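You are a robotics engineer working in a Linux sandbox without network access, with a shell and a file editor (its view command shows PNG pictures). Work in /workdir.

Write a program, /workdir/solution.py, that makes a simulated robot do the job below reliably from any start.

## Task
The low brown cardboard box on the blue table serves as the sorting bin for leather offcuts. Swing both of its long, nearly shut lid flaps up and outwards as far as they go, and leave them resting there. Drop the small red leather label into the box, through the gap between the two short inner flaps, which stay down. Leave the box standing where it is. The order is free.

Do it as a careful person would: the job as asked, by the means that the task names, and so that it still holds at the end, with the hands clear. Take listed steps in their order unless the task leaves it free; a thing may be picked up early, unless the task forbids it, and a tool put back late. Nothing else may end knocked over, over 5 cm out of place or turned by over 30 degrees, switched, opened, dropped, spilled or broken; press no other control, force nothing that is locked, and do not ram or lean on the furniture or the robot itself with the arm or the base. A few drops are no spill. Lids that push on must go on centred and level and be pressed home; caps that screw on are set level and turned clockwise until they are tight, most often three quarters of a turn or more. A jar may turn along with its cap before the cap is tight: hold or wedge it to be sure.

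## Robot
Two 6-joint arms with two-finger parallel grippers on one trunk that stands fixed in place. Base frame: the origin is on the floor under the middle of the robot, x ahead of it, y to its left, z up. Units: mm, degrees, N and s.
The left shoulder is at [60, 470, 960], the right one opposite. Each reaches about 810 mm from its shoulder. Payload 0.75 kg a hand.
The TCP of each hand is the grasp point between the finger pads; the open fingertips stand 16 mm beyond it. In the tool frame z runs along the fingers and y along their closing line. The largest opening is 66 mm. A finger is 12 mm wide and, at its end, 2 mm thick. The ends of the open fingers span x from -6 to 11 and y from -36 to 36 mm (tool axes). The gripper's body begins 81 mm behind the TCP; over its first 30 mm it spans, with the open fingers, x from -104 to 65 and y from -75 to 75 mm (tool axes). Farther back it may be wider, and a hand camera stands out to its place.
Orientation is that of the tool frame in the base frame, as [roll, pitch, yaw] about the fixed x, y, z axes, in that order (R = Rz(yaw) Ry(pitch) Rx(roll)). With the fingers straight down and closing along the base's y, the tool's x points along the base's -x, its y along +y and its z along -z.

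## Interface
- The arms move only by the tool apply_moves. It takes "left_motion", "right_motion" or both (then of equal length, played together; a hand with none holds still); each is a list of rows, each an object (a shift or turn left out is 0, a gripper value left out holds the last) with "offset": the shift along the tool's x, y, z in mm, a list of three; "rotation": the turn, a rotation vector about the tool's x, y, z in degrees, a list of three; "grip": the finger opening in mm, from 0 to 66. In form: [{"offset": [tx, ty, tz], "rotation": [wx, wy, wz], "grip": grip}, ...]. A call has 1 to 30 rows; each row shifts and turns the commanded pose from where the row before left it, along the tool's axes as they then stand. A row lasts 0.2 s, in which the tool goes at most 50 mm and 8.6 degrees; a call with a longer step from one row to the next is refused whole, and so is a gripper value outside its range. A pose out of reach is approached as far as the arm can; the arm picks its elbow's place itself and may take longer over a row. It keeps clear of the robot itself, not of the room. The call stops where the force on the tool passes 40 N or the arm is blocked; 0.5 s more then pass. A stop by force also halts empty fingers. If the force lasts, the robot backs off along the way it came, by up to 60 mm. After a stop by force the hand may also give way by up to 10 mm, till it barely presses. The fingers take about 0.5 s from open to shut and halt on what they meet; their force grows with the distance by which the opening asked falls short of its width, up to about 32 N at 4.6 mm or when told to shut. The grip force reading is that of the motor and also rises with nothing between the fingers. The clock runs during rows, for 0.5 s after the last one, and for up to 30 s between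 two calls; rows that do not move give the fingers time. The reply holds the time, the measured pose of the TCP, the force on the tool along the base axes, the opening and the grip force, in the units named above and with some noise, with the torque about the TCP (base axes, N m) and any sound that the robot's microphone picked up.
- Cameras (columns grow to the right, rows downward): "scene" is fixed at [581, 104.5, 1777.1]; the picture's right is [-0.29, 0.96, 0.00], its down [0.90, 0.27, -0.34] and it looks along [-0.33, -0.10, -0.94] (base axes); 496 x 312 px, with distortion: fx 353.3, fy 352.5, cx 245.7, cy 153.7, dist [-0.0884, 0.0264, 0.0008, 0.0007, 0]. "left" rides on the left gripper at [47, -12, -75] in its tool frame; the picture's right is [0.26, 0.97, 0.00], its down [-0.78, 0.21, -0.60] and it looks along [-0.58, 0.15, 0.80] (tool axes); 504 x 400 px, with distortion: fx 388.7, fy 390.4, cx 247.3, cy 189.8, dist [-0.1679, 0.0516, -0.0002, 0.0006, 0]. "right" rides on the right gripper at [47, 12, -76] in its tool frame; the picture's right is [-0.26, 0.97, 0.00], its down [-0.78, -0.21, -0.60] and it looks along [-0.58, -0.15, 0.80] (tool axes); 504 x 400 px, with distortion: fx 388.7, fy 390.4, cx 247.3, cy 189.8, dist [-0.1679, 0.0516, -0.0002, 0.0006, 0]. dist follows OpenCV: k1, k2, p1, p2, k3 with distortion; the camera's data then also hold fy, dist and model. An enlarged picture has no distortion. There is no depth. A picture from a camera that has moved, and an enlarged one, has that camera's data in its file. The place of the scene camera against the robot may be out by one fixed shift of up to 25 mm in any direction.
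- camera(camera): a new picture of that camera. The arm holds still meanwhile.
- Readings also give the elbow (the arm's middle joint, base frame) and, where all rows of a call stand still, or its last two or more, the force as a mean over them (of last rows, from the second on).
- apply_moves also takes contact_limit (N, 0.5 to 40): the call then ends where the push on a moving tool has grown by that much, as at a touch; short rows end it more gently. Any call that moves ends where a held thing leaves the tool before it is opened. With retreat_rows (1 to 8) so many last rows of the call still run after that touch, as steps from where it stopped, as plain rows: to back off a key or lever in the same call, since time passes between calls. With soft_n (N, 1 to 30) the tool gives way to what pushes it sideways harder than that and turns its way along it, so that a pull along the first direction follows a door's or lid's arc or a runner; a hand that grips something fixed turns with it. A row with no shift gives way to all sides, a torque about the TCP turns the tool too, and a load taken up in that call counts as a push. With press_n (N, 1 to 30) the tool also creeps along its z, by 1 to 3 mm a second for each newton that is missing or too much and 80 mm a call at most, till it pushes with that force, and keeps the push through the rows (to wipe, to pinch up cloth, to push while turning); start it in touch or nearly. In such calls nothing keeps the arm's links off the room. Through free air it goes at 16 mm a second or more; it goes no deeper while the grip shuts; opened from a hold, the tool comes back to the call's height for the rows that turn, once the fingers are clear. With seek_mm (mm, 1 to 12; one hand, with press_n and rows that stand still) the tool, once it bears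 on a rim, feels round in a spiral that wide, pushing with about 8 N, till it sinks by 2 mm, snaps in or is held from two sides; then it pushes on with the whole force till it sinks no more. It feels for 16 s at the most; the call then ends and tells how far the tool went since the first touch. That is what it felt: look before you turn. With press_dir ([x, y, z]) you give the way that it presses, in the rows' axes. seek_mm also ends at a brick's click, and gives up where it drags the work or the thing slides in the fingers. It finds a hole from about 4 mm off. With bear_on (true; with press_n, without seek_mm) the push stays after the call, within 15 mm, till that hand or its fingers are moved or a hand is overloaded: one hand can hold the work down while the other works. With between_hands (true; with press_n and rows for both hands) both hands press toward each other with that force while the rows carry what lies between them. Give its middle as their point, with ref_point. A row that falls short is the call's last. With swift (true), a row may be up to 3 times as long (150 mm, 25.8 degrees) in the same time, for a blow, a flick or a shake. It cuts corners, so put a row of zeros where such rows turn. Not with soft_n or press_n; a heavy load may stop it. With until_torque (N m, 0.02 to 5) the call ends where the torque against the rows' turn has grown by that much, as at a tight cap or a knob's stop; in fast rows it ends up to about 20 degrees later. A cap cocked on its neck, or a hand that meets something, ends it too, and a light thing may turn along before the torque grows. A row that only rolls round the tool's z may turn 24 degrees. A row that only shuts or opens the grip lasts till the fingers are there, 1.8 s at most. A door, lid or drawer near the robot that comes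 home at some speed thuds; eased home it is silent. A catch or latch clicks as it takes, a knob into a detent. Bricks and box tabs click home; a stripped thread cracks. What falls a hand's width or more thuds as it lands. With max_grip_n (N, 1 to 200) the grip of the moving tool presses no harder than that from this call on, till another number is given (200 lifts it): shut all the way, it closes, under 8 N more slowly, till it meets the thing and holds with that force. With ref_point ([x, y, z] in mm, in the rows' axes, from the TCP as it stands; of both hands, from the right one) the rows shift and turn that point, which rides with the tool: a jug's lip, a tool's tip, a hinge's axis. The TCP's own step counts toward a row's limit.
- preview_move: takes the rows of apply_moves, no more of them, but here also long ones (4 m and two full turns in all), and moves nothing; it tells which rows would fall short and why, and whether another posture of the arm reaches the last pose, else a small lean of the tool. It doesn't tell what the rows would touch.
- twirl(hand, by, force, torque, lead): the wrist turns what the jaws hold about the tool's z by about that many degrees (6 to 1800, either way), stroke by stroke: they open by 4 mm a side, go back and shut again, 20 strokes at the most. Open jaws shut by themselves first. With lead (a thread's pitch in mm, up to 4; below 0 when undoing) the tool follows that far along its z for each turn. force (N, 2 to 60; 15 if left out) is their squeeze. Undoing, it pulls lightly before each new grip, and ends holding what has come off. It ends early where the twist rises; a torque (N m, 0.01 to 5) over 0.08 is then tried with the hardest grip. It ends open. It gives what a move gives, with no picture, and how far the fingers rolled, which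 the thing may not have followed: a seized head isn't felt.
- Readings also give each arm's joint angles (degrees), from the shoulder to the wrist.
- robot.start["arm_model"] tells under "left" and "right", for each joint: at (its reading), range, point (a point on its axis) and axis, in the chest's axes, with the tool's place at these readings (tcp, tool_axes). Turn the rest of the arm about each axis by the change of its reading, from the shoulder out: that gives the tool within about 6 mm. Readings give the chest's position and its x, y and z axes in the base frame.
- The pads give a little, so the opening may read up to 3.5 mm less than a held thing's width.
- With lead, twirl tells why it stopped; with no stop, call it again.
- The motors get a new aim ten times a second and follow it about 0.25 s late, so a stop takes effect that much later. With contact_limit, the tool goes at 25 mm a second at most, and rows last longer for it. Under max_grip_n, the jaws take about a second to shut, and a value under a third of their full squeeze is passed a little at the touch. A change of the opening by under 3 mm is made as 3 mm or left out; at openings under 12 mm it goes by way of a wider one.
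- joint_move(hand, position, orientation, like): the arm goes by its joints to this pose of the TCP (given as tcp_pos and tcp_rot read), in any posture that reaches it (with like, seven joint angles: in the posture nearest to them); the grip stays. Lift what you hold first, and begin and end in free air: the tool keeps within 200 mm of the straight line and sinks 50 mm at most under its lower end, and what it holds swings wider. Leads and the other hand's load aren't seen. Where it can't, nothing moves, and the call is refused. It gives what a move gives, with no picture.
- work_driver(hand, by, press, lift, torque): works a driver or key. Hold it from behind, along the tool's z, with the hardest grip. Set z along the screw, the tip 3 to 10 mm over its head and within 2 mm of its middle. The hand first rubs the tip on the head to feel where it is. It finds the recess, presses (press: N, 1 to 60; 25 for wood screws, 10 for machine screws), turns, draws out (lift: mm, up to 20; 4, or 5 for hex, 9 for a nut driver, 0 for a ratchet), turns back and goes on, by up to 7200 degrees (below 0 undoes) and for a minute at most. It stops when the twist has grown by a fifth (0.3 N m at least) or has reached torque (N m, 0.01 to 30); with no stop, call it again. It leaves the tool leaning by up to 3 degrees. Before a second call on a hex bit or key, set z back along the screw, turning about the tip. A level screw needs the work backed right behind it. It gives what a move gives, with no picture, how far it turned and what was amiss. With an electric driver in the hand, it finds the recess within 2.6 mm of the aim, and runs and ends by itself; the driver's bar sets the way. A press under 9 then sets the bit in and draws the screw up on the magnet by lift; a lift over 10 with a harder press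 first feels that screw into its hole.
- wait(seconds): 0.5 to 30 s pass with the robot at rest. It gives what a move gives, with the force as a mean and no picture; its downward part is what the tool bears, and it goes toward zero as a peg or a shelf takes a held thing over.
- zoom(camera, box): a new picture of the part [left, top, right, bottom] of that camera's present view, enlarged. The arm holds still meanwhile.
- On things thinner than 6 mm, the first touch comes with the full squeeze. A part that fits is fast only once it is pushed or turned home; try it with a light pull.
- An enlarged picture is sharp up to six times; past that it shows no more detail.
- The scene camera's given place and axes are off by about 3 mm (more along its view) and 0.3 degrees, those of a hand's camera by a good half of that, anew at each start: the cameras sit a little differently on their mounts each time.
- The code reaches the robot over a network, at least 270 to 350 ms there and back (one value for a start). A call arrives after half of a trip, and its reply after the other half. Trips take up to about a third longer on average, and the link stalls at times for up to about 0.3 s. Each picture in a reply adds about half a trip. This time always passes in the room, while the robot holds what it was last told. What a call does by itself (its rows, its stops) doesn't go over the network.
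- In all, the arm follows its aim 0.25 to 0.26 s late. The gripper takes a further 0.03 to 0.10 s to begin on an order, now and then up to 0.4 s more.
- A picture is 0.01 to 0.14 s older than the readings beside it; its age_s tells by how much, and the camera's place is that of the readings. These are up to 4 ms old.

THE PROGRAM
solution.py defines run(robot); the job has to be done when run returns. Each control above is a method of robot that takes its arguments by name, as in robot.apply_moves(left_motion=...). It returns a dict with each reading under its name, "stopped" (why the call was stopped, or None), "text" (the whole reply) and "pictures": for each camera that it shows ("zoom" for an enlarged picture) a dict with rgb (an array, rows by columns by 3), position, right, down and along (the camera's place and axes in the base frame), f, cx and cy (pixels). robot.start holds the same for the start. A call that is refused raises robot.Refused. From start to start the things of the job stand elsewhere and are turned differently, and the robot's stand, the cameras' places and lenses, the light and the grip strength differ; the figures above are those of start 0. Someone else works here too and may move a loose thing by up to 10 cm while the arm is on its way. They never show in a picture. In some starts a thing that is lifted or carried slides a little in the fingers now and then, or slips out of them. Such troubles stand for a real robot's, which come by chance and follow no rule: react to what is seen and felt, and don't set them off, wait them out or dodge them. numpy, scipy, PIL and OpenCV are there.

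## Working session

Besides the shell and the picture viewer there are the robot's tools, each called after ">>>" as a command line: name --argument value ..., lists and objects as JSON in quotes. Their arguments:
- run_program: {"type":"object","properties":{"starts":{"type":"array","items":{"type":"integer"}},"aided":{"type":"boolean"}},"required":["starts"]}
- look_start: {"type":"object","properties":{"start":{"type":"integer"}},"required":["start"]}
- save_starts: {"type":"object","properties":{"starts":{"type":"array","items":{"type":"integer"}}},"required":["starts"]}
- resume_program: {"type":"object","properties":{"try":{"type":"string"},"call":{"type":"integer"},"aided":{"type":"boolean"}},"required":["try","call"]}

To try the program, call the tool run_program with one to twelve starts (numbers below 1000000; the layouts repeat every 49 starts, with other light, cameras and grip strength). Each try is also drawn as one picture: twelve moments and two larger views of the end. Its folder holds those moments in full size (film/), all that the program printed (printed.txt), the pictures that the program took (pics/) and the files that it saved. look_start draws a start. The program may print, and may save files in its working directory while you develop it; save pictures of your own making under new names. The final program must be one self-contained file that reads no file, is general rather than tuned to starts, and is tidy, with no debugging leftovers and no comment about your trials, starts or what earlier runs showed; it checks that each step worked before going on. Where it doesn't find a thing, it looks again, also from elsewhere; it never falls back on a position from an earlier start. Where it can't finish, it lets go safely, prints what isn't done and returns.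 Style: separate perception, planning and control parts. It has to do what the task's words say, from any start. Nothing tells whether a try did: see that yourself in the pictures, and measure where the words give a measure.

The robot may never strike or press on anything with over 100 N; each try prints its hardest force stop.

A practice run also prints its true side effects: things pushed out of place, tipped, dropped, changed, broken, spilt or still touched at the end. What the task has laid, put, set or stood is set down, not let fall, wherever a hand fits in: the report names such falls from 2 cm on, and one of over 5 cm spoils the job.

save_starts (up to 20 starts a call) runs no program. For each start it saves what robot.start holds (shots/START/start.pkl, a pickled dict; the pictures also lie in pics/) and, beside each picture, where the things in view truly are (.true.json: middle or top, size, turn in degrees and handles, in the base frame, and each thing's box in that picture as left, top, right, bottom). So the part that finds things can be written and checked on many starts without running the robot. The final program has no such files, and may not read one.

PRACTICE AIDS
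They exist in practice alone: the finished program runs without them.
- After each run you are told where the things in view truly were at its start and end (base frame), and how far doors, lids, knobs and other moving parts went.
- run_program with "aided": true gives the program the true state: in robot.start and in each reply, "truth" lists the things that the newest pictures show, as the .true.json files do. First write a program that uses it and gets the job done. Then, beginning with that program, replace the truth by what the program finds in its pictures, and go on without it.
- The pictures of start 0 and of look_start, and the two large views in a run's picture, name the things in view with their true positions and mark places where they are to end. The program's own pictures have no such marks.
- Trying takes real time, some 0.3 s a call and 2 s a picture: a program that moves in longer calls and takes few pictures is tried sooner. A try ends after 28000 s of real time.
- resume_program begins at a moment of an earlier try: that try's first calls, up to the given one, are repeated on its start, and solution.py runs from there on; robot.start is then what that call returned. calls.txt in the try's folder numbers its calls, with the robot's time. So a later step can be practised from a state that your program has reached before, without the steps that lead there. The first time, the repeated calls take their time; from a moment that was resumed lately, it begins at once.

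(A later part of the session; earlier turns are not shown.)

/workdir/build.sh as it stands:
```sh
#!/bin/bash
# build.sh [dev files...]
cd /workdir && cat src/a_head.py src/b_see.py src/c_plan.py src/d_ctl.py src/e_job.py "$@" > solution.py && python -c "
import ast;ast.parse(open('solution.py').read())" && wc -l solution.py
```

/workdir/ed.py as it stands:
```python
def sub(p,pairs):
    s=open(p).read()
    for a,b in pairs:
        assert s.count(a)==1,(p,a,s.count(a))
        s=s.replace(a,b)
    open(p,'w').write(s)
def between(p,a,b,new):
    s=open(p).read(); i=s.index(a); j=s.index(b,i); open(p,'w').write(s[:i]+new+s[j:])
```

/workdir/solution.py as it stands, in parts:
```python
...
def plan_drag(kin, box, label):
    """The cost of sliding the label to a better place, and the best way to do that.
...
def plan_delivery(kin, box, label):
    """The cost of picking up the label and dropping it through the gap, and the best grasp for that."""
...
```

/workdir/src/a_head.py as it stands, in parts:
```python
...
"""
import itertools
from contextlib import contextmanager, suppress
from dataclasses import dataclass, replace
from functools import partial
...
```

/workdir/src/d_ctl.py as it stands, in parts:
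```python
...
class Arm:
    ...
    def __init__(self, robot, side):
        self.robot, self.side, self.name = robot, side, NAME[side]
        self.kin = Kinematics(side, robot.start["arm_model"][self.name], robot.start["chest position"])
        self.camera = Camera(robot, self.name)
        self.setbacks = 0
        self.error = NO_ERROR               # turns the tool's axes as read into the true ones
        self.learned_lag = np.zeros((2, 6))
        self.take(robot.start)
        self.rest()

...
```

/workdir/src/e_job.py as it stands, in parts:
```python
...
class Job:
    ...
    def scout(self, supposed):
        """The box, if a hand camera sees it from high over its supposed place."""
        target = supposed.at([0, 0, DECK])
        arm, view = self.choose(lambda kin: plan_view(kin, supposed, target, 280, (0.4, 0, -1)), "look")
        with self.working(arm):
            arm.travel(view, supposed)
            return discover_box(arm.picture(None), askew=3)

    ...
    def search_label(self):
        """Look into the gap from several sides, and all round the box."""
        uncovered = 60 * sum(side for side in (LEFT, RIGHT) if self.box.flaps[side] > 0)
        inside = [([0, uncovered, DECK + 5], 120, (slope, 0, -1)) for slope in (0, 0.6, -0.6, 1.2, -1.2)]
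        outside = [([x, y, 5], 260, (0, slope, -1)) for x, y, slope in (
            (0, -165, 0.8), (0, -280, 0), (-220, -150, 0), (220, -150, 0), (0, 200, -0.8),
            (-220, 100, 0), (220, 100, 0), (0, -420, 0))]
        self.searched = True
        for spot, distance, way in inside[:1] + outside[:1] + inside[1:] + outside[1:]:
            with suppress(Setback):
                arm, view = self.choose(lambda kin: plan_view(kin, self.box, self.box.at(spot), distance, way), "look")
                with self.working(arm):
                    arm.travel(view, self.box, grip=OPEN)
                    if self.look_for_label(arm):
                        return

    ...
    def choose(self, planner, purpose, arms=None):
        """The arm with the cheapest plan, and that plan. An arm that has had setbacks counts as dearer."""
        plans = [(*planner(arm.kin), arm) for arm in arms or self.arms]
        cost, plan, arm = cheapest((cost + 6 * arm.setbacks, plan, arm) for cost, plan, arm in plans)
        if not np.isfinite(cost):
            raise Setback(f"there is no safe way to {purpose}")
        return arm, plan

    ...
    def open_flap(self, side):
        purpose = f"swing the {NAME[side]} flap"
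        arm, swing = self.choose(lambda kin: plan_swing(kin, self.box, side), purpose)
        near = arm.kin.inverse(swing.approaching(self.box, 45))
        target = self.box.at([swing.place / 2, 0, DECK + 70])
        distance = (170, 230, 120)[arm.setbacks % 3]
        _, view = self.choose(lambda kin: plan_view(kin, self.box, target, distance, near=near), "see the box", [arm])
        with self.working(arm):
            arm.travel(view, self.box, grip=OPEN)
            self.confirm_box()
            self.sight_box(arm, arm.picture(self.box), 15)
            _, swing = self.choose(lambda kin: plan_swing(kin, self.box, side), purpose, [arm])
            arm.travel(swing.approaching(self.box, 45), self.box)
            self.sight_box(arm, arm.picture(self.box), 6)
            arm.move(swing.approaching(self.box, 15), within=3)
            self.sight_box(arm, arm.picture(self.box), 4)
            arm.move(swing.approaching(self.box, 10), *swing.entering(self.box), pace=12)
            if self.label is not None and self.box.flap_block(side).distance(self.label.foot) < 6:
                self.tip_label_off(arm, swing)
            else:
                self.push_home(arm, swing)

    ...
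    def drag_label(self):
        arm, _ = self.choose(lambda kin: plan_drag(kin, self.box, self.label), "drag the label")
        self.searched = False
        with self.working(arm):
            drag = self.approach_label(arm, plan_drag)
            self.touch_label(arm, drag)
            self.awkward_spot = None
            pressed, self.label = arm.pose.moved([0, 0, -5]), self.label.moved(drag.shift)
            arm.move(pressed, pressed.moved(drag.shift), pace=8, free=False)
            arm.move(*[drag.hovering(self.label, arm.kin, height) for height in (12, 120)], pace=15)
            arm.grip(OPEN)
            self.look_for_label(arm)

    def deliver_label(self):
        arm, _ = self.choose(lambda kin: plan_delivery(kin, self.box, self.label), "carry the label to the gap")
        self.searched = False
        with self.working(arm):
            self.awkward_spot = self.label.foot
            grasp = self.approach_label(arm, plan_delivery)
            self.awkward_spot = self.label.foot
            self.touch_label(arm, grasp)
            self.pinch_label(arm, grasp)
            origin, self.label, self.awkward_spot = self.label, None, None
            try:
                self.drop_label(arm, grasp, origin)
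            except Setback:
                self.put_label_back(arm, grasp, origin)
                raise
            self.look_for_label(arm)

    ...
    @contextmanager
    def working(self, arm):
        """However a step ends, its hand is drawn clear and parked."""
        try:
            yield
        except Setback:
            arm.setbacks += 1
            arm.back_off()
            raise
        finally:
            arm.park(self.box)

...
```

```bash
cd /workdir && python - <<'E'
from ed import sub
sub('src/a_head.py',[('import itertools\n','import itertools\nfrom collections import Counter\n')])
sub('src/d_ctl.py',[('        self.setbacks = 0\n','        self.setbacks = Counter()           # by the purpose of the step\n')])
sub('src/e_job.py',[
('''(0.4, 0, -1)), "look")
        with self.working(arm):''','''(0.4, 0, -1)), "look")
        with self.working(arm, "look"):'''),
('''distance, way), "look")
                with self.working(arm):''','''distance, way), "look")
                with self.working(arm, "look"):'''),
('''An arm that has had setbacks counts as dearer."""''','''An arm that has failed at this counts as dearer."""'''),
('''cost + 6 * arm.setbacks, plan''','''cost + 6 * arm.setbacks[purpose], plan'''),
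('''[arm.setbacks % 3]''','''[arm.setbacks[purpose] % 3]'''),
('''"see the box", [arm])
        with self.working(arm):''','''"see the box", [arm])
        with self.working(arm, purpose):'''),
('''        arm, _ = self.choose(lambda kin: plan_drag(kin, self.box, self.label), "drag the label")
        self.searched = False
        with self.working(arm):''','''        purpose = "drag the label"
        arm, _ = self.choose(lambda kin: plan_drag(kin, self.box, self.label), purpose)
        self.searched = False
        with self.working(arm, purpose):'''),
('''        arm, _ = self.choose(lambda kin: plan_delivery(kin, self.box, self.label), "carry the label to the gap")
        self.searched = False
        with self.working(arm):''','''        purpose = "carry the label to the gap"
        arm, _ = self.choose(lambda kin: plan_delivery(kin, self.box, self.label), purpose)
        self.searched = False
        with self.working(arm, purpose):'''),
('def working(self, arm):','def working(self, arm, purpose):'),
('arm.setbacks += 1','arm.setbacks[purpose] += 1'),
])
print([49*82+l for l in (10,11,35,41,44,45,48,27,1,23,24,6)])
E
./build.sh && grep -n "working(\|setbacks" solution.py; awk 'length>120' solution.py; cp solution.py old/solution_031.py
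```

```text
[4028, 4029, 4053, 4059, 4062, 4063, 4066, 4045, 4019, 4041, 4042, 4024]
1467 solution.py
972:        self.setbacks = Counter()           # by the purpose of the step
1167:        with self.working(arm, "look"):
1237:                with self.working(arm, "look"):
1247:        cost, plan, arm = cheapest((cost + 6 * arm.setbacks[purpose], plan, arm) for cost, plan, arm in plans)
1292:        distance = (170, 230, 120)[arm.setbacks[purpose] % 3]
1294:        with self.working(arm, purpose):
1338:        with self.working(arm, purpose):
1352:        with self.working(arm, purpose):
1435:    def working(self, arm, purpose):
1440:            arm.setbacks[purpose] += 1
```

>>> run_program --starts '[4028,4029,4053,4059,4062,4063,4066,4045,4019,4041,4042,4024]'

```text
start 4028: the program ran to its end; ended at 174 s after 102 calls; force stops 0; side effects: none; picture: runs/031_start4028/film.png
truly, at the start (base frame, mm): cardboard box front flap middle [468.0, -69.0, 947.0], turned to -60.3 degrees (shut -90.0, open 60.0); cardboard box back flap middle [468.0, 70.0, 947.0], turned to -60.3 degrees (shut -90.0, open 60.0); red leather label middle [453.0, -285.0, 821.0], turned 72.0 degrees; cardboard box middle [468.0, 1.0, 866.0], turned 0.0 degrees; cardboard box left flap middle [377.0, 1.0, 912.0], turned to -90.0 degrees (shut -90.0, open 60.0); cardboard box right flap middle [559.0, 1.0, 912.0], turned to -90.0 degrees (shut -90.0, open 60.0)
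truly, at the end (base frame, mm): cardboard box front flap middle [465.0, -172.0, 947.0], turned to 60.0 degrees (shut -90.0, open 60.0); cardboard box back flap middle [467.0, 177.0, 947.0], turned to 60.0 degrees (shut -90.0, open 60.0); red leather label middle [466.0, 71.0, 827.0], turned -80.0 degrees; cardboard box middle [466.0, 2.0, 866.0], turned 0.0 degrees; eraser middle [640.0, 476.0, 826.0], turned -55.0 degrees
truly, parts that move: cardboard box front flap turns from -90 (shut) to 60 (open) degrees: -60.3 at the start, -61.2 to 60 on the way, 60 at the end; cardboard box back flap turns from -90 (shut) to 60 (open) degrees: -60.3 at the start, -60.3 to 60 on the way, 60 at the end; cardboard box left flap turns from -90 (shut) to 60 (open) degrees: -90 at the start, -90 to -90 on the way, -90 at the end; cardboard box right flap turns from -90 (shut) to 60 (open) degrees: -90 at the start, -90 to -90 on the way, -90 at the end; shavings box slides from 0 (shut) to 40 (open) mm: 0 at the start, 0 to 0 on the way, 0 at the end; silver binder clip arm turns from 0 (shut) to 30 (open) degrees: -0 at the start, -0 to -0 on the way, -0 at the end
Both flaps are open and the label is in the box.

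start 4029: the program ran to its end; ended at 171 s after 100 calls; force stops 0; side effects: none; picture: runs/031_start4029/film.png
truly, at the start (base frame, mm): cardboard box front flap middle [470.0, -62.0, 947.0], turned to -60.3 degrees (shut -90.0, open 60.0); cardboard box back flap middle [470.0, 76.0, 947.0], turned to -60.3 degrees (shut -90.0, open 60.0); red leather label middle [468.0, -341.0, 821.0], turned -21.0 degrees; cardboard box middle [470.0, 7.0, 866.0], turned 0.0 degrees; cardboard box left flap middle [379.0, 7.0, 912.0], turned to -90.0 degrees (shut -90.0, open 60.0); cardboard box right flap middle [561.0, 7.0, 912.0], turned to -90.0 degrees (shut -90.0, open 60.0)
truly, at the end (base frame, mm): cardboard box front flap middle [469.0, -166.0, 947.0], turned to 60.0 degrees (shut -90.0, open 60.0); cardboard box back flap middle [470.0, 183.0, 947.0], turned to 60.0 degrees (shut -90.0, open 60.0); red leather label middle [475.0, 80.0, 827.0], turned -92.0 degrees; cardboard box middle [469.0, 8.0, 866.0], turned 0.0 degrees; eraser middle [640.0, 497.0, 826.0], turned -55.0 degrees; red pattern weight middle [626.0, 696.0, 847.0], turned -90.0 degrees
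truly, parts that move: cardboard box front flap turns from -90 (shut) to 60 (open) degrees: -60.3 at the start, -60.7 to 60 on the way, 60 at the end; cardboard box back flap turns from -90 (shut) to 60 (open) degrees: -60.3 at the start, -60.3 to 60 on the way, 60 at the end; cardboard box left flap turns from -90 (shut) to 60 (open) degrees: -90 at the start, -90 to -90 on the way, -90 at the end; cardboard box right flap turns from -90 (shut) to 60 (open) degrees: -90 at the start, -90 to -90 on the way, -90 at the end; shavings box slides from 0 (shut) to 40 (open) mm: 0 at the start, 0 to 0 on the way, 0 at the end; sharpener crank turns from 0 (shut) to 360 (open) degrees: 0 at the start, 0 to 0 on the way, 0 at the end; silver binder clip arm turns from 0 (shut) to 30 (open) degrees: -0 at the start, -0 to -0 on the way, -0 at the end
Both flaps are open and the label is in the box.

start 4053: the program ran to its end; ended at 207 s after 122 calls; force stops 0; side effects: none; picture: runs/031_start4053/film.png
truly, at the start (base frame, mm): cardboard box front flap middle [520.0, -83.0, 947.0], turned to -60.3 degrees (shut -90.0, open 60.0); cardboard box back flap middle [520.0, 55.0, 947.0], turned to -60.3 degrees (shut -90.0, open 60.0); red leather label middle [493.0, -184.0, 821.0], turned 139.0 degrees; cardboard box middle [520.0, -14.0, 866.0], turned 0.0 degrees; cardboard box left flap middle [429.0, -14.0, 912.0], turned to -90.0 degrees (shut -90.0, open 60.0); cardboard box right flap middle [611.0, -14.0, 912.0], turned to -90.0 degrees (shut -90.0, open 60.0)
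truly, at the end (base frame, mm): cardboard box front flap middle [519.0, -190.0, 947.0], turned to 60.0 degrees (shut -90.0, open 60.0); cardboard box back flap middle [517.0, 158.0, 947.0], turned to 60.0 degrees (shut -90.0, open 60.0); red leather label middle [523.0, 48.0, 827.0], turned 87.0 degrees; cardboard box middle [518.0, -16.0, 866.0], turned 0.0 degrees
truly, parts that move: cardboard box front flap turns from -90 (shut) to 60 (open) degrees: -60.3 at the start, -60.6 to 60 on the way, 60 at the end; cardboard box back flap turns from -90 (shut) to 60 (open) degrees: -60.3 at the start, -60.3 to 60 on the way, 60 at the end; cardboard box left flap turns from -90 (shut) to 60 (open) degrees: -90 at the start, -90 to -90 on the way, -90 at the end; cardboard box right flap turns from -90 (shut) to 60 (open) degrees: -90 at the start, -90 to -90 on the way, -90 at the end; shavings box slides from 0 (shut) to 40 (open) mm: 0 at the start, 0 to 0 on the way, 0 at the end; silver binder clip arm turns from 0 (shut) to 30 (open) degrees: -0 at the start, -0 to -0 on the way, -0 at the end; black binder clip arm turns from 0 (shut) to 30 (open) degrees: -0 at the start, -0 to -0 on the way, -0 at the end; sharpener crank turns from 0 (shut) to 360 (open) degrees: 0 at the start, 0 to 0 on the way, 0 at the end
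Both flaps are open and the label is in the box.

start 4059: the program ran to its end; ended at 166 s after 97 calls; force stops 0; side effects: none; picture: runs/031_start4059/film.png
truly, at the start (base frame, mm): cardboard box front flap middle [470.0, -58.0, 947.0], turned to -60.3 degrees (shut -90.0, open 60.0); cardboard box back flap middle [470.0, 80.0, 947.0], turned to -60.3 degrees (shut -90.0, open 60.0); red leather label middle [450.0, -221.0, 821.0], turned -163.0 degrees; cardboard box middle [470.0, 11.0, 866.0], turned 0.0 degrees; cardboard box left flap middle [379.0, 11.0, 912.0], turned to -90.0 degrees (shut -90.0, open 60.0); cardboard box right flap middle [561.0, 11.0, 912.0], turned to -90.0 degrees (shut -90.0, open 60.0)
truly, at the end (base frame, mm): cardboard box front flap middle [469.0, -163.0, 947.0], turned to 60.0 degrees (shut -90.0, open 60.0); cardboard box back flap middle [470.0, 186.0, 947.0], turned to 60.0 degrees (shut -90.0, open 60.0); red leather label middle [473.0, 72.0, 827.0], turned 87.0 degrees; cardboard box middle [469.0, 12.0, 866.0], turned 0.0 degrees; eraser middle [640.0, 501.0, 826.0], turned -55.0 degrees
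truly, parts that move: cardboard box front flap turns from -90 (shut) to 60 (open) degrees: -60.3 at the start, -61.4 to 60 on the way, 60 at the end; cardboard box back flap turns from -90 (shut) to 60 (open) degrees: -60.3 at the start, -60.3 to 60 on the way, 60 at the end; cardboard box left flap turns from -90 (shut) to 60 (open) degrees: -90 at the start, -90 to -90 on the way, -90 at the end; cardboard box right flap turns from -90 (shut) to 60 (open) degrees: -90 at the start, -90 to -90 on the way, -90 at the end; shavings box slides from 0 (shut) to 40 (open) mm: 0 at the start, 0 to 0 on the way, 0 at the end; sharpener crank turns from 0 (shut) to 360 (open) degrees: 0 at the start, 0 to 0 on the way, 0 at the end; silver binder clip arm turns from 0 (shut) to 30 (open) degrees: -0 at the start, -0 to -0 on the way, -0 at the end
Both flaps are open and the label is in the box.

start 4062: the program ran to its end; ended at 165 s after 98 calls; force stops 0; side effects: none; picture: runs/031_start4062/film.png
truly, at the start (base frame, mm): cardboard box front flap middle [522.0, -88.0, 947.0], turned to -60.3 degrees (shut -90.0, open 60.0); cardboard box back flap middle [540.0, 50.0, 947.0], turned to -60.3 degrees (shut -90.0, open 60.0); red leather label middle [520.0, -334.0, 821.0], turned 117.0 degrees; cardboard box middle [531.0, -19.0, 866.0], turned -7.0 degrees; cardboard box left flap middle [441.0, -8.0, 912.0], turned to -90.0 degrees (shut -90.0, open 60.0); cardboard box right flap middle [621.0, -31.0, 912.0], turned to -90.0 degrees (shut -90.0, open 60.0)
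truly, at the end (base frame, mm): cardboard box front flap middle [507.0, -191.0, 947.0], turned to 60.0 degrees (shut -90.0, open 60.0); cardboard box back flap middle [553.0, 155.0, 947.0], turned to 60.0 degrees (shut -90.0, open 60.0); red leather label middle [544.0, 54.0, 827.0], turned 79.0 degrees; cardboard box middle [530.0, -18.0, 866.0], turned -8.0 degrees
truly, parts that move: cardboard box front flap turns from -90 (shut) to 60 (open) degrees: -60.3 at the start, -60.6 to 60 on the way, 60 at the end; cardboard box back flap turns from -90 (shut) to 60 (open) degrees: -60.3 at the start, -60.3 to 60 on the way, 60 at the end; cardboard box left flap turns from -90 (shut) to 60 (open) degrees: -90 at the start, -90 to -90 on the way, -90 at the end; cardboard box right flap turns from -90 (shut) to 60 (open) degrees: -90 at the start, -90 to -90 on the way, -90 at the end; shavings box slides from 0 (shut) to 40 (open) mm: 0 at the start, 0 to 0 on the way, 0 at the end; sharpener crank turns from 0 (shut) to 360 (open) degrees: 0 at the start, 0 to 0 on the way, 0 at the end; black binder clip arm turns from 0 (shut) to 30 (open) degrees: -0 at the start, -0 to -0 on the way, -0 at the end
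Both flaps are open and the label is in the box.

start 4063: the program ran to its end; ended at 174 s after 114 calls; force stops 0; side effects: none; picture: runs/031_start4063/film.png
truly, at the start (base frame, mm): cardboard box front flap middle [570.0, -65.0, 947.0], turned to -60.3 degrees (shut -90.0, open 60.0); cardboard box back flap middle [570.0, 73.0, 947.0], turned to -60.3 degrees (shut -90.0, open 60.0); red leather label middle [563.0, -252.0, 821.0], turned 84.0 degrees; cardboard box middle [570.0, 4.0, 866.0], turned 0.0 degrees; cardboard box left flap middle [479.0, 4.0, 912.0], turned to -90.0 degrees (shut -90.0, open 60.0)
truly, at the end (base frame, mm): cardboard box front flap middle [566.0, -175.0, 947.0], turned to 60.0 degrees (shut -90.0, open 60.0); cardboard box back flap middle [572.0, 173.0, 947.0], turned to 60.0 degrees (shut -90.0, open 60.0); red leather label middle [593.0, 59.0, 827.0], turned -111.0 degrees; cardboard box middle [569.0, -1.0, 866.0], turned -1.0 degrees
truly, parts that move: cardboard box front flap turns from -90 (shut) to 60 (open) degrees: -60.3 at the start, -60.7 to 60 on the way, 60 at the end; cardboard box back flap turns from -90 (shut) to 60 (open) degrees: -60.3 at the start, -60.3 to 60 on the way, 60 at the end; cardboard box left flap turns from -90 (shut) to 60 (open) degrees: -90 at the start, -90 to -90 on the way, -90 at the end; cardboard box right flap turns from -90 (shut) to 60 (open) degrees: -90 at the start, -90 to -90 on the way, -90 at the end; shavings box slides from 0 (shut) to 40 (open) mm: 0 at the start, 0 to 0 on the way, 0 at the end; silver binder clip arm turns from 0 (shut) to 30 (open) degrees: -0 at the start, -0 to -0 on the way, -0 at the end; sharpener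 crank turns from 0 (shut) to 360 (open) degrees: 0 at the start, 0 to 0 on the way, 0 at the end
Both flaps are open and the label is in the box.

start 4066: the program ran to its end; ended at 158 s after 94 calls; force stops 0; side effects: none; picture: runs/031_start4066/film.png
truly, at the start (base frame, mm): cardboard box front flap middle [570.0, -54.0, 947.0], turned to -60.3 degrees (shut -90.0, open 60.0); cardboard box back flap middle [570.0, 85.0, 947.0], turned to -60.3 degrees (shut -90.0, open 60.0); red leather label middle [561.0, -166.0, 821.0], turned -124.0 degrees; cardboard box middle [570.0, 16.0, 866.0], turned 0.0 degrees; cardboard box left flap middle [479.0, 16.0, 912.0], turned to -90.0 degrees (shut -90.0, open 60.0)
truly, at the end (base frame, mm): cardboard box front flap middle [569.0, -159.0, 947.0], turned to 60.0 degrees (shut -90.0, open 60.0); cardboard box back flap middle [566.0, 189.0, 947.0], turned to 60.0 degrees (shut -90.0, open 60.0); red leather label middle [559.0, 100.0, 827.0], turned -63.0 degrees; cardboard box middle [568.0, 15.0, 866.0], turned 0.0 degrees
truly, parts that move: cardboard box front flap turns from -90 (shut) to 60 (open) degrees: -60.3 at the start, -61.5 to 60 on the way, 60 at the end; cardboard box back flap turns from -90 (shut) to 60 (open) degrees: -60.3 at the start, -60.3 to 60 on the way, 60 at the end; cardboard box left flap turns from -90 (shut) to 60 (open) degrees: -90 at the start, -90 to -90 on the way, -90 at the end; cardboard box right flap turns from -90 (shut) to 60 (open) degrees: -90 at the start, -90 to -90 on the way, -90 at the end; shavings box slides from 0 (shut) to 40 (open) mm: 0 at the start, 0 to 0 on the way, 0 at the end; sharpener crank turns from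 0 (shut) to 360 (open) degrees: 0 at the start, 0 to 0 on the way, 0 at the end
Setback: the right arm stopped early: stopped in row 17 (right hand): the held thing left the tool; the commanded pose is now the measured one.
Both flaps are open and the label is in the box.

start 4045: the program ran to its end; ended at 292 s after 158 calls; force stops 0; side effects: none; picture: runs/031_start4045/film.png
truly, at the start (base frame, mm): cardboard box front flap middle [563.0, 1.0, 947.0], turned to -60.3 degrees (shut -90.0, open 60.0); cardboard box back flap middle [539.0, 137.0, 947.0], turned to -60.3 degrees (shut -90.0, open 60.0); red leather label middle [539.0, -234.0, 821.0], turned -54.0 degrees; cardboard box middle [551.0, 69.0, 866.0], turned 10.0 degrees; cardboard box left flap middle [461.0, 53.0, 912.0], turned to -90.0 degrees (shut -90.0, open 60.0); cardboard box right flap middle [641.0, 85.0, 912.0], turned to -90.0 degrees (shut -90.0, open 60.0)
truly, at the end (base frame, mm): cardboard box front flap middle [581.0, -103.0, 947.0], turned to 60.0 degrees (shut -90.0, open 60.0); cardboard box back flap middle [519.0, 240.0, 947.0], turned to 60.0 degrees (shut -90.0, open 60.0); red leather label middle [561.0, 59.0, 827.0], turned 124.0 degrees; cardboard box middle [550.0, 69.0, 866.0], turned 10.0 degrees
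truly, parts that move: cardboard box front flap turns from -90 (shut) to 60 (open) degrees: -60.3 at the start, -60.7 to 60 on the way, 60 at the end; cardboard box back flap turns from -90 (shut) to 60 (open) degrees: -60.3 at the start, -60.3 to 60 on the way, 60 at the end; cardboard box left flap turns from -90 (shut) to 60 (open) degrees: -90 at the start, -90 to -90 on the way, -90 at the end; cardboard box right flap turns from -90 (shut) to 60 (open) degrees: -90 at the start, -90 to -90 on the way, -90 at the end; shavings box slides from 0 (shut) to 40 (open) mm: 0 at the start, 0 to 0 on the way, 0 at the end; sharpener crank turns from 0 (shut) to 360 (open) degrees: 0 at the start, 0 to 0 on the way, 0 at the end; silver binder clip arm turns from 0 (shut) to 30 (open) degrees: -0 at the start, -0 to -0 on the way, -0 at the end; black binder clip arm turns from 0 (shut) to 30 (open) degrees: -0 at the start, -0 to -0 on the way, -0 at the end
Setback: the label is not seen lying flat where it was.
Setback: the right arm stopped early: stopped in row 6 (right hand): the held thing left the tool; the commanded pose is now the measured one.
Setback: the right arm stopped early: stopped in row 10 (right hand): the held thing left the tool; the commanded pose is now the measured one.
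Setback: the right arm stopped early: stopped in row 28 (right hand): the held thing left the tool; the commanded pose is now the measured one.
Both flaps are open and the label is in the box.

start 4019: the program ran to its end; ended at 172 s after 94 calls; force stops 0; side effects: none; picture: runs/031_start4019/film.png
truly, at the start (base frame, mm): cardboard box front flap middle [470.0, -53.0, 947.0], turned to -60.3 degrees (shut -90.0, open 60.0); cardboard box back flap middle [470.0, 86.0, 947.0], turned to -60.3 degrees (shut -90.0, open 60.0); red leather label middle [458.0, -293.0, 821.0], turned 8.0 degrees; cardboard box middle [470.0, 17.0, 866.0], turned 0.0 degrees; cardboard box left flap middle [379.0, 17.0, 912.0], turned to -90.0 degrees (shut -90.0, open 60.0); cardboard box right flap middle [561.0, 17.0, 912.0], turned to -90.0 degrees (shut -90.0, open 60.0)
truly, at the end (base frame, mm): cardboard box front flap middle [471.0, -160.0, 947.0], turned to 60.0 degrees (shut -90.0, open 60.0); cardboard box back flap middle [467.0, 189.0, 947.0], turned to 60.0 degrees (shut -90.0, open 60.0); red leather label middle [481.0, 45.0, 827.0], turned 53.0 degrees; cardboard box middle [469.0, 15.0, 866.0], turned 1.0 degrees
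truly, parts that move: cardboard box front flap turns from -90 (shut) to 60 (open) degrees: -60.3 at the start, -61.2 to 60 on the way, 60 at the end; cardboard box back flap turns from -90 (shut) to 60 (open) degrees: -60.3 at the start, -60.3 to 60 on the way, 60 at the end; cardboard box left flap turns from -90 (shut) to 60 (open) degrees: -90 at the start, -90 to -90 on the way, -90 at the end; cardboard box right flap turns from -90 (shut) to 60 (open) degrees: -90 at the start, -90 to -90 on the way, -90 at the end; shavings box slides from 0 (shut) to 40 (open) mm: 0 at the start, 0 to 0 on the way, 0 at the end; sharpener crank turns from 0 (shut) to 360 (open) degrees: 0 at the start, 0 to 0 on the way, 0 at the end; silver binder clip arm turns from 0 (shut) to 30 (open) degrees: -0 at the start, -0 to -0 on the way, -0 at the end
Setback: the right arm stopped early: stopped in row 30 (right hand): the held thing left the tool; the commanded pose is now the measured one.
Both flaps are open and the label is in the box.

start 4041: the program ran to its end; ended at 172 s after 99 calls; force stops 0; side effects: none; picture: runs/031_start4041/film.png
truly, at the start (base frame, mm): cardboard box front flap middle [520.0, -114.0, 947.0], turned to -60.3 degrees (shut -90.0, open 60.0); cardboard box back flap middle [520.0, 25.0, 947.0], turned to -60.3 degrees (shut -90.0, open 60.0); red leather label middle [516.0, -315.0, 821.0], turned 170.0 degrees; cardboard box middle [520.0, -44.0, 866.0], turned 0.0 degrees; cardboard box left flap middle [429.0, -44.0, 912.0], turned to -90.0 degrees (shut -90.0, open 60.0); cardboard box right flap middle [611.0, -44.0, 912.0], turned to -90.0 degrees (shut -90.0, open 60.0)
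truly, at the end (base frame, mm): cardboard box front flap middle [518.0, -218.0, 947.0], turned to 60.0 degrees (shut -90.0, open 60.0); cardboard box back flap middle [519.0, 131.0, 947.0], turned to 60.0 degrees (shut -90.0, open 60.0); red leather label middle [524.0, 23.0, 827.0], turned 91.0 degrees; cardboard box middle [518.0, -44.0, 866.0], turned 0.0 degrees
truly, parts that move: cardboard box front flap turns from -90 (shut) to 60 (open) degrees: -60.3 at the start, -60.6 to 60 on the way, 60 at the end; cardboard box back flap turns from -90 (shut) to 60 (open) degrees: -60.3 at the start, -60.3 to 60 on the way, 60 at the end; cardboard box left flap turns from -90 (shut) to 60 (open) degrees: -90 at the start, -90 to -90 on the way, -90 at the end; cardboard box right flap turns from -90 (shut) to 60 (open) degrees: -90 at the start, -90 to -90 on the way, -90 at the end; shavings box slides from 0 (shut) to 40 (open) mm: 0 at the start, 0 to 0 on the way, 0 at the end; silver binder clip arm turns from 0 (shut) to 30 (open) degrees: -0 at the start, -0 to -0 on the way, -0 at the end; black binder clip arm turns from 0 (shut) to 30 (open) degrees: -0 at the start, -0 to -0 on the way, -0 at the end
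Both flaps are open and the label is in the box.

start 4042: the program ran to its end; ended at 400 s after 212 calls; force stops 0; side effects: none; picture: runs/031_start4042/film.png
truly, at the start (base frame, mm): cardboard box front flap middle [520.0, -94.0, 947.0], turned to -60.3 degrees (shut -90.0, open 60.0); cardboard box back flap middle [520.0, 45.0, 947.0], turned to -60.3 degrees (shut -90.0, open 60.0); red leather label middle [488.0, -383.0, 821.0], turned 59.0 degrees; cardboard box middle [520.0, -24.0, 866.0], turned 0.0 degrees; cardboard box left flap middle [429.0, -24.0, 912.0], turned to -90.0 degrees (shut -90.0, open 60.0); cardboard box right flap middle [611.0, -24.0, 912.0], turned to -90.0 degrees (shut -90.0, open 60.0)
truly, at the end (base frame, mm): cardboard box front flap middle [520.0, -199.0, 947.0], turned to 60.0 degrees (shut -90.0, open 60.0); cardboard box back flap middle [518.0, 150.0, 947.0], turned to 60.0 degrees (shut -90.0, open 60.0); red leather label middle [549.0, 20.0, 827.0], turned -79.0 degrees; cardboard box middle [519.0, -25.0, 866.0], turned 0.0 degrees
truly, parts that move: cardboard box front flap turns from -90 (shut) to 60 (open) degrees: -60.3 at the start, -62 to 60 on the way, 60 at the end; cardboard box back flap turns from -90 (shut) to 60 (open) degrees: -60.3 at the start, -60.3 to 60 on the way, 60 at the end; cardboard box left flap turns from -90 (shut) to 60 (open) degrees: -90 at the start, -90 to -90 on the way, -90 at the end; cardboard box right flap turns from -90 (shut) to 60 (open) degrees: -90 at the start, -90 to -90 on the way, -90 at the end; shavings box slides from 0 (shut) to 40 (open) mm: 0 at the start, 0 to 0 on the way, 0 at the end; sharpener crank turns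 from 0 (shut) to 360 (open) degrees: 0 at the start, 0 to 0 on the way, 0 at the end; silver binder clip arm turns from 0 (shut) to 30 (open) degrees: -0 at the start, -0 to -0 on the way, -0 at the end; black binder clip arm turns from 0 (shut) to 30 (open) degrees: -0 at the start, -0 to -0 on the way, -0 at the end
Setback: the label is not seen lying flat where it was.
Setback: the right arm stopped early: stopped in row 8 (right hand): the held thing left the tool; the commanded pose is now the measured one.
Setback: the right arm stopped early: stopped in row 8 (right hand): the held thing left the tool; the commanded pose is now the measured one.
Setback: the right arm stopped early: stopped in row 9 (right hand): the held thing left the tool; the commanded pose is now the measured one.
Both flaps are open and the label is in the box.

start 4024: the program ran to its end; ended at 180 s after 108 calls; force stops 0; side effects: none; picture: runs/031_start4024/film.png
truly, at the start (base frame, mm): cardboard box front flap middle [499.0, -113.0, 947.0], turned to -60.3 degrees (shut -90.0, open 60.0); cardboard box back flap middle [525.0, 23.0, 947.0], turned to -60.3 degrees (shut -90.0, open 60.0); red leather label middle [500.0, -314.0, 821.0], turned -92.0 degrees; cardboard box middle [512.0, -45.0, 866.0], turned -11.0 degrees; cardboard box left flap middle [423.0, -28.0, 912.0], turned to -90.0 degrees (shut -90.0, open 60.0); cardboard box right flap middle [601.0, -62.0, 912.0], turned to -90.0 degrees (shut -90.0, open 60.0)
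truly, at the end (base frame, mm): cardboard box front flap middle [478.0, -214.0, 947.0], turned to 60.0 degrees (shut -90.0, open 60.0); cardboard box back flap middle [544.0, 128.0, 947.0], turned to 60.0 degrees (shut -90.0, open 60.0); red leather label middle [529.0, 2.0, 827.0], turned 77.0 degrees; cardboard box middle [511.0, -43.0, 866.0], turned -11.0 degrees
truly, parts that move: cardboard box front flap turns from -90 (shut) to 60 (open) degrees: -60.3 at the start, -60.7 to 60 on the way, 60 at the end; cardboard box back flap turns from -90 (shut) to 60 (open) degrees: -60.3 at the start, -60.3 to 60 on the way, 60 at the end; cardboard box left flap turns from -90 (shut) to 60 (open) degrees: -90 at the start, -90 to -90 on the way, -90 at the end; cardboard box right flap turns from -90 (shut) to 60 (open) degrees: -90 at the start, -90 to -90 on the way, -90 at the end; sharpener crank turns from 0 (shut) to 360 (open) degrees: 0 at the start, 0 to 0 on the way, 0 at the end; shavings box slides from 0 (shut) to 40 (open) mm: 0 at the start, 0 to 0 on the way, 0 at the end; silver binder clip arm turns from 0 (shut) to 30 (open) degrees: -0 at the start, -0 to -0 on the way, -0 at the end; black binder clip arm turns from 0 (shut) to 30 (open) degrees: -0 at the start, -0 to -0 on the way, -0 at the end
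Both flaps are open and the label is in the box.
```

View /workdir/runs/031_start4042/film.png

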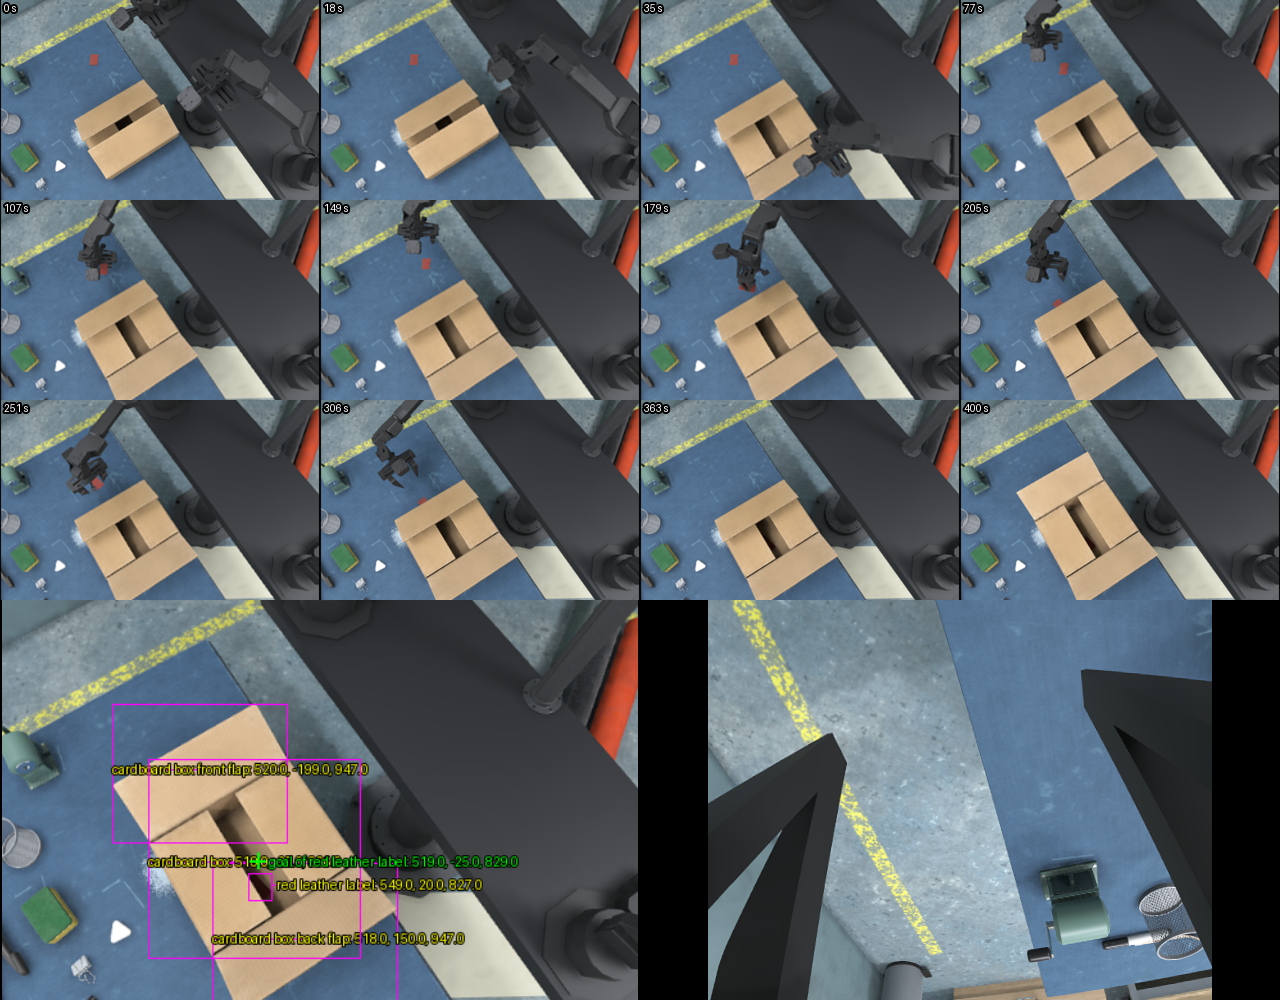

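View /workdir/runs/031_start4045/film.png

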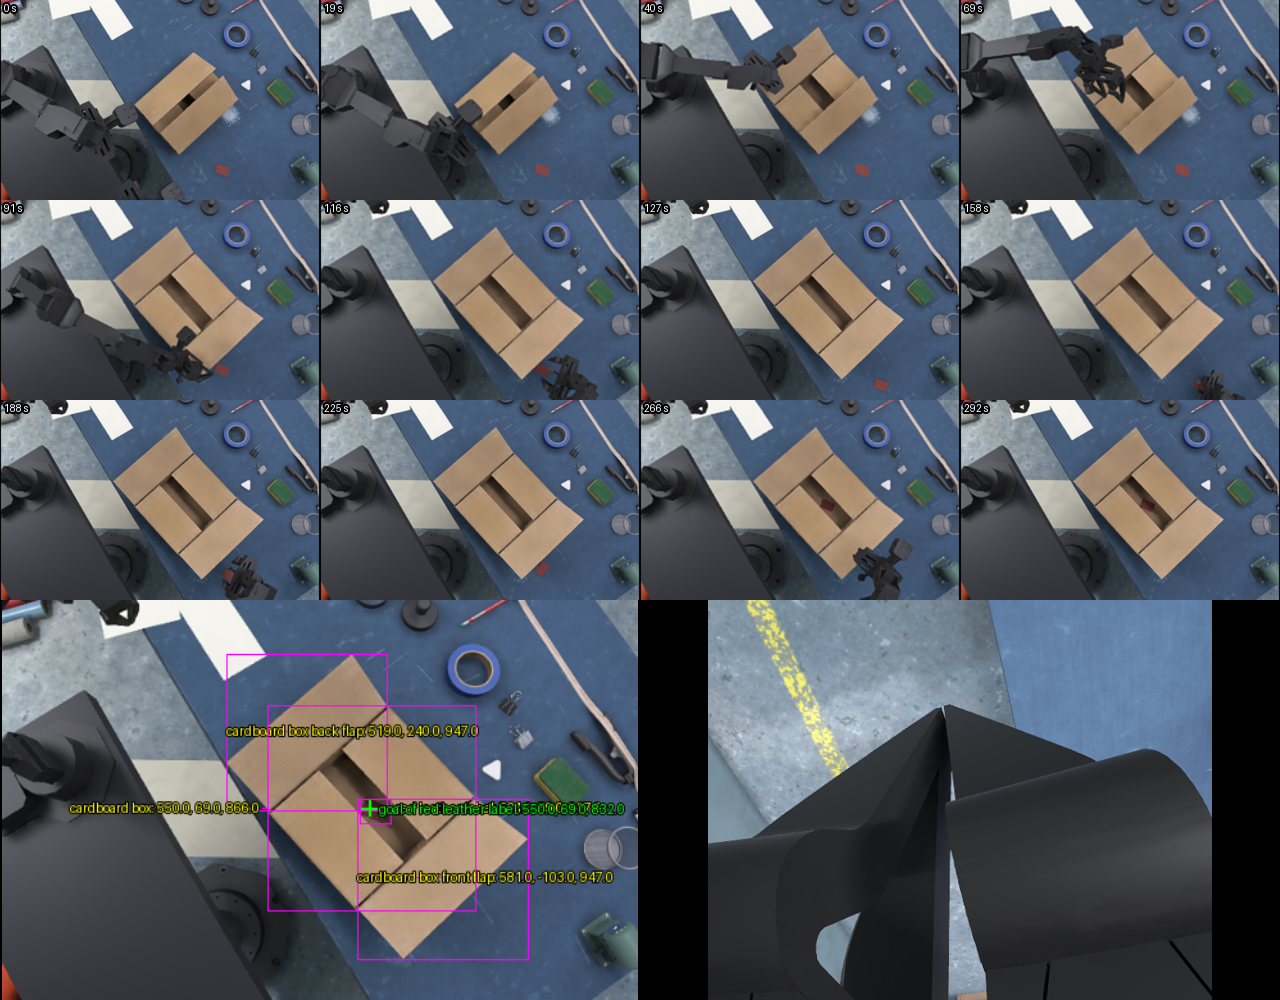

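```bash
cd /workdir && python t_slip.py 00 01 02 2>/dev/null > tmp/slips.txt; wc -l tmp/slips.txt; python - <<'E'
import re,collections
C=collections.defaultdict(lambda:[0,0]); Tl=collections.defaultdict(lambda:[0,0])
for l in open('/workdir/tmp/slips.txt'):
    F=re.search(r' F (\S+)',l)[1]; s='SLIP' in l; C[F][s]+=1
    Tl[int(re.search(r'tilt +(\d+)',l)[1])//15*15][s]+=1
print(dict(C)); print(sorted(Tl.items()))
E
grep SLIP tmp/slips.txt | cut -c1-130 | head -40
```

```text
0 tmp/slips.txt
{}
[]
```

```bash
cd /workdir && python t_slip.py 00 01 02 2>&1 | tail -5; ls runs/*/log.pkl | cut -d/ -f2 | cut -d_ -f1 | uniq -c | tr '\n' ';'; grep -n "def load" -A14 t_fit.py
```

```text
Traceback (most recent call last):
  File "/workdir/t_slip.py", line 8, in <module>
    name,kw=r['call']
            ~^^^^^^^^
KeyError: 'call'
      1 005;      1 006;      1 007;      1 008;      2 009;      3 010;      2 011;      1 012;      4 013;      4 014;      6 015;      3 016;      3 017;      4 018;      1 019;      4 020;     12 021;     12 022;      3 023;      4 025;      1 026;      1 027;8:def load(d):
9-    L=pickle.load(open(sorted(glob.glob('runs/%s*'%d),key=len)[0]+'/log.pkl','rb')); T={}; last={}; out=[]
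10-    for r in L:
11-        for t in r.get('truth') or []: T[t['name']]=t
12-        if 'time' in r and 'left_tcp_pos' in r: last=r
13-        out.append((r,dict(T),last))
14-    return out
15-def getpic(entry):
16-    r,T,last=entry; (n,p),=r['pictures'].items()
17-    return Picture(p,np.array(last[n+'_tcp_pos']) if n in('left','right') else None)
18-def show(pic,thing,error,k=1):
19-    im=cv2.resize(pic.rgb[...,::-1].astype(np.uint8),None,fx=k,fy=k,interpolation=cv2.INTER_CUBIC)
20-    o=OutlineFit(pic,thing,error,np.ones(len(thing.values())+3)); idx,n,off,f,ov=o.match(o.prior,1); px=pic.project(o.points(o.prior)[idx],error)
21-    for p,a,b,c in zip(px,off,f,ov):
22-        if abs(p).max()<5000: cv2.circle(im,tuple(((p+.5)*k-.5).round().astype(int)),2,(0,255,0) if b and abs(a)<2 else (0,0,255) if c else (255,255,0),-1)
```

```bash
cd /workdir && python t_slip.py 013 014 015 016 017 018 019 020 021 022 2>/dev/null > tmp/slips.txt; wc -l tmp/slips.txt; python - <<'E'
import re,collections
C=collections.defaultdict(lambda:[0,0]); Tl=collections.defaultdict(lambda:[0,0])
for l in open('/workdir/tmp/slips.txt'):
    F=re.search(r' F (\S+)',l)[1]; s='SLIP' in l; C[F][s]+=1
    Tl[int(re.search(r'tilt +(\d+)',l)[1])//15*15][s]+=1
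print(dict(C)); print(sorted(Tl.items()))
E
grep SLIP tmp/slips.txt | cut -c1-130 | head -30; grep -v SLIP tmp/slips.txt | grep ^02[12] | cut -c1-150 | head -12
```

```text
98 tmp/slips.txt
{'10.0': [59, 17], '20.0': [9, 13]}
[(0, [40, 24]), (15, [24, 3]), (30, [4, 3])]
013_start57 [85] F 10.0 gf 9 gap 53.4 tilt 35 SLIP t 3.1 moved [-42. -12.  33.]
013_start94 [58] F 10.0 gf 8 gap 35.5 tilt  4 SLIP t 6.9 moved [-13. -20. 236.] [ 2.  1. 14.]
013_start97 [57] F 10.0 gf 9 gap 35.4 tilt  8 SLIP t 7.9 moved [ 30.  32. 229.] [-5.  3. 16.]
014_start35 [52] F 20.0 gf 17 gap 53.3 tilt 31 SLIP t 10.9 moved [ -5. 240. 172.] [-5.  2. 13.]
014_start94 [57] F 20.0 gf 18 gap 35.0 tilt  4 SLIP t 21.9 moved [ -4. 281. 157.] [ 2.  1. 14.] [-0.  5. 10.]
015_start10 [52] F 20.0 gf 19 gap 35.0 tilt  2 SLIP t 3.6 moved [-15. -17.  50.]
015_start10 [74] F 20.0 gf 19 gap 35.0 tilt  3 SLIP t 13.2 moved [ 31. 164. 200.] [-0.  1. 14.]
015_start20 [55] F 20.0 gf 19 gap 35.1 tilt  2 SLIP t 7.7 moved [  8.  63. 196.] [ 4. -0. 14.]
016_start13 [21] F 20.0 gf 19 gap 35.0 tilt  1 SLIP t 5.7 moved [-37.   7. 148.]
016_start28 [26] F 20.0 gf 19 gap 35.0 tilt  4 SLIP t 3.9 moved [-3. 50. 99.]
016_start28 [49] F 20.0 gf 19 gap 35.0 tilt  4 SLIP t 3.6 moved [-3. 44. 90.]
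016_start28 [72] F 20.0 gf 18 gap 35.0 tilt  4 SLIP t 5.6 moved [ -7.  56. 154.]
016_start33 [22] F 20.0 gf 22 gap 35.0 tilt  1 SLIP t 5.8 moved [-39.  37. 161.]
017_start10 [23] F 20.0 gf 19 gap 35.0 tilt  2 SLIP t 21.5 moved [ -0.   1. 141.] [ 1.  1. 14.]
017_start15 [23] F 20.0 gf 16 gap 35.2 tilt  3 SLIP t 29.6 moved [  1. -19. 174.] [-1. -0. 14.]
017_start28 [37] F 20.0 gf 19 gap 35.0 tilt  4 SLIP t 14.5 moved [ 1.  4. 72.] [-1.  1. 15.]
018_start1 [60] F 10.0 gf 9 gap 35.3 tilt  3 SLIP t 9.1 moved [ 14. 118. 186.] [ 4.  4. 13.]
018_start1 [231] F 10.0 gf 9 gap 35.3 tilt  4 SLIP t 3.8 moved [-36. -25.  88.]
018_start20 [134] F 10.0 gf 9 gap 35.3 tilt 39 SLIP t 10.3 moved [-46.  95. 193.] [ 6. -7. 13.]
019_start1 [65] F 10.0 gf 10 gap 35.3 tilt  2 SLIP t 3.1 moved [-2. 29. 60.]
019_start1 [231] F 10.0 gf 9 gap 35.3 tilt  3 SLIP t 9.2 moved [-34. 109. 176.] [ 1.  2. 13.]
019_start1 [279] F 10.0 gf 10 gap 35.3 tilt  4 SLIP t 13.7 moved [ 31. 123. 181.] [ 1. -1. 13.]
020_start15 [50] F 10.0 gf 8 gap 35.6 tilt  2 SLIP t 9.4 moved [-50. 301. 178.] [ 1.  0. 15.]
020_start15 [78] F 10.0 gf 8 gap 35.6 tilt  4 SLIP t 14.1 moved [ -4. -32. 130.] [-2. -1. 16.]
020_start8 [182] F 10.0 gf 0 gap 48.2 tilt  1 SLIP t 2.8 moved [0. 0. 0.]
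021_start101 [47] F 10.0 gf 8 gap 53.6 tilt 19 SLIP t 10.0 moved [ 11. 177. 242.] [ 6.  0. 14.]
021_start101 [73] F 10.0 gf 8 gap 35.2 tilt 19 SLIP t 7.0 moved [ 30. -76. 191.] [ 6.  0. 14.]
021_start103 [70] F 10.0 gf 9 gap 35.4 tilt  2 SLIP t 6.8 moved [ -6.  48. 195.] [-4. -1. 15.]
021_start103 [96] F 10.0 gf 8 gap 35.5 tilt  7 SLIP t 10.0 moved [ 60. 165. 213.] [-7.  0. 14.]
022_start174 [84] F 10.0 gf 10 gap 35.3 tilt 22 SLIP t 3.2 moved [ 1. 10. 57.]
021_start100 [59] F 10.0 gf 9 gap 35.5 tilt  4 ok   t 14.1 moved [ 93. 278. 133.] [-5. -4. 11.] [-12.   8.  17.] [-14.   9.  17.]
021_start101 [98] F 10.0 gf 8 gap 35.6 tilt  1 ok   t 15.4 moved [-26. 294. 102.] [ 1. -1. 13.] [-2.  0. 19.] [-3.  1. 19.]
021_start102 [55] F 10.0 gf 8 gap 53.2 tilt 18 ok   t 15.1 moved [ 28. 237.  99.] [ 2. -3. 14.] [-6. -4. 17.] [-5. -3. 18.]
021_start103 [148] F 10.0 gf 10 gap 35.4 tilt  2 ok   t 19.0 moved [-81. 308. 158.] [ 3. -4. 15.] [-8.  4. 21.] [-8.  5. 20.]
021_start105 [82] F 10.0 gf 9 gap 35.5 tilt  5 ok   t 14.2 moved [ 22. 321. 104.] [-2.  1. 16.] [ 1. -5. 19.] [ 1. -7. 20.]
021_start107 [49] F 10.0 gf 9 gap 53.3 tilt 25 ok   t 15.8 moved [ 12. 254. 116.] [ 8.  1. 16.] [-1. -2. 14.] [-2. -2. 13.]
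021_start109 [47] F 10.0 gf 9 gap 35.4 tilt  1 ok   t 16.6 moved [ -3. 401. 121.] [ 1.  1. 14.] [ 3. -3. 16.] [ 1. -4. 17.]
021_start110 [65] F 10.0 gf 10 gap 35.4 tilt  3 ok   t 18.6 moved [-14. 342. 137.] [ 1.  3. 13.] [ 3. -0.  8.] [ 3.  0. 10.]
021_start112 [47] F 10.0 gf 8 gap 53.3 tilt 22 ok   t 15.6 moved [ 12. 252. 121.] [-6. -0. 17.] [ 2.  3. 12.] [ 2.  3. 12.]
021_start114 [61] F 10.0 gf 8 gap 35.4 tilt 25 ok   t 25.4 moved [  3. 205. 119.] [ 5. -1. 16.] [ 7. -1. 16.] [ 6. -0. 16.]
021_start115 [50] F 10.0 gf 9 gap 35.4 tilt  2 ok   t 18.8 moved [ 24. 271. 105.] [ 1. -0. 15.] [ 2.  0. 17.] [ 1.  0. 16.]
021_start116 [49] F 10.0 gf 8 gap 35.5 tilt 16 ok   t 15.7 moved [ 11. 245.  96.] [-1. -1. 14.] [-1. -1. 22.] [-1. -2. 19.]
```

```bash
cd /workdir && cmp solution.py old/solution_031.py && python -c "print([49*103+l for l in (0,7,8,12,13,17,19,22,26,31,39,43)])"
```

```text
[5047, 5054, 5055, 5059, 5060, 5064, 5066, 5069, 5073, 5078, 5086, 5090]
```

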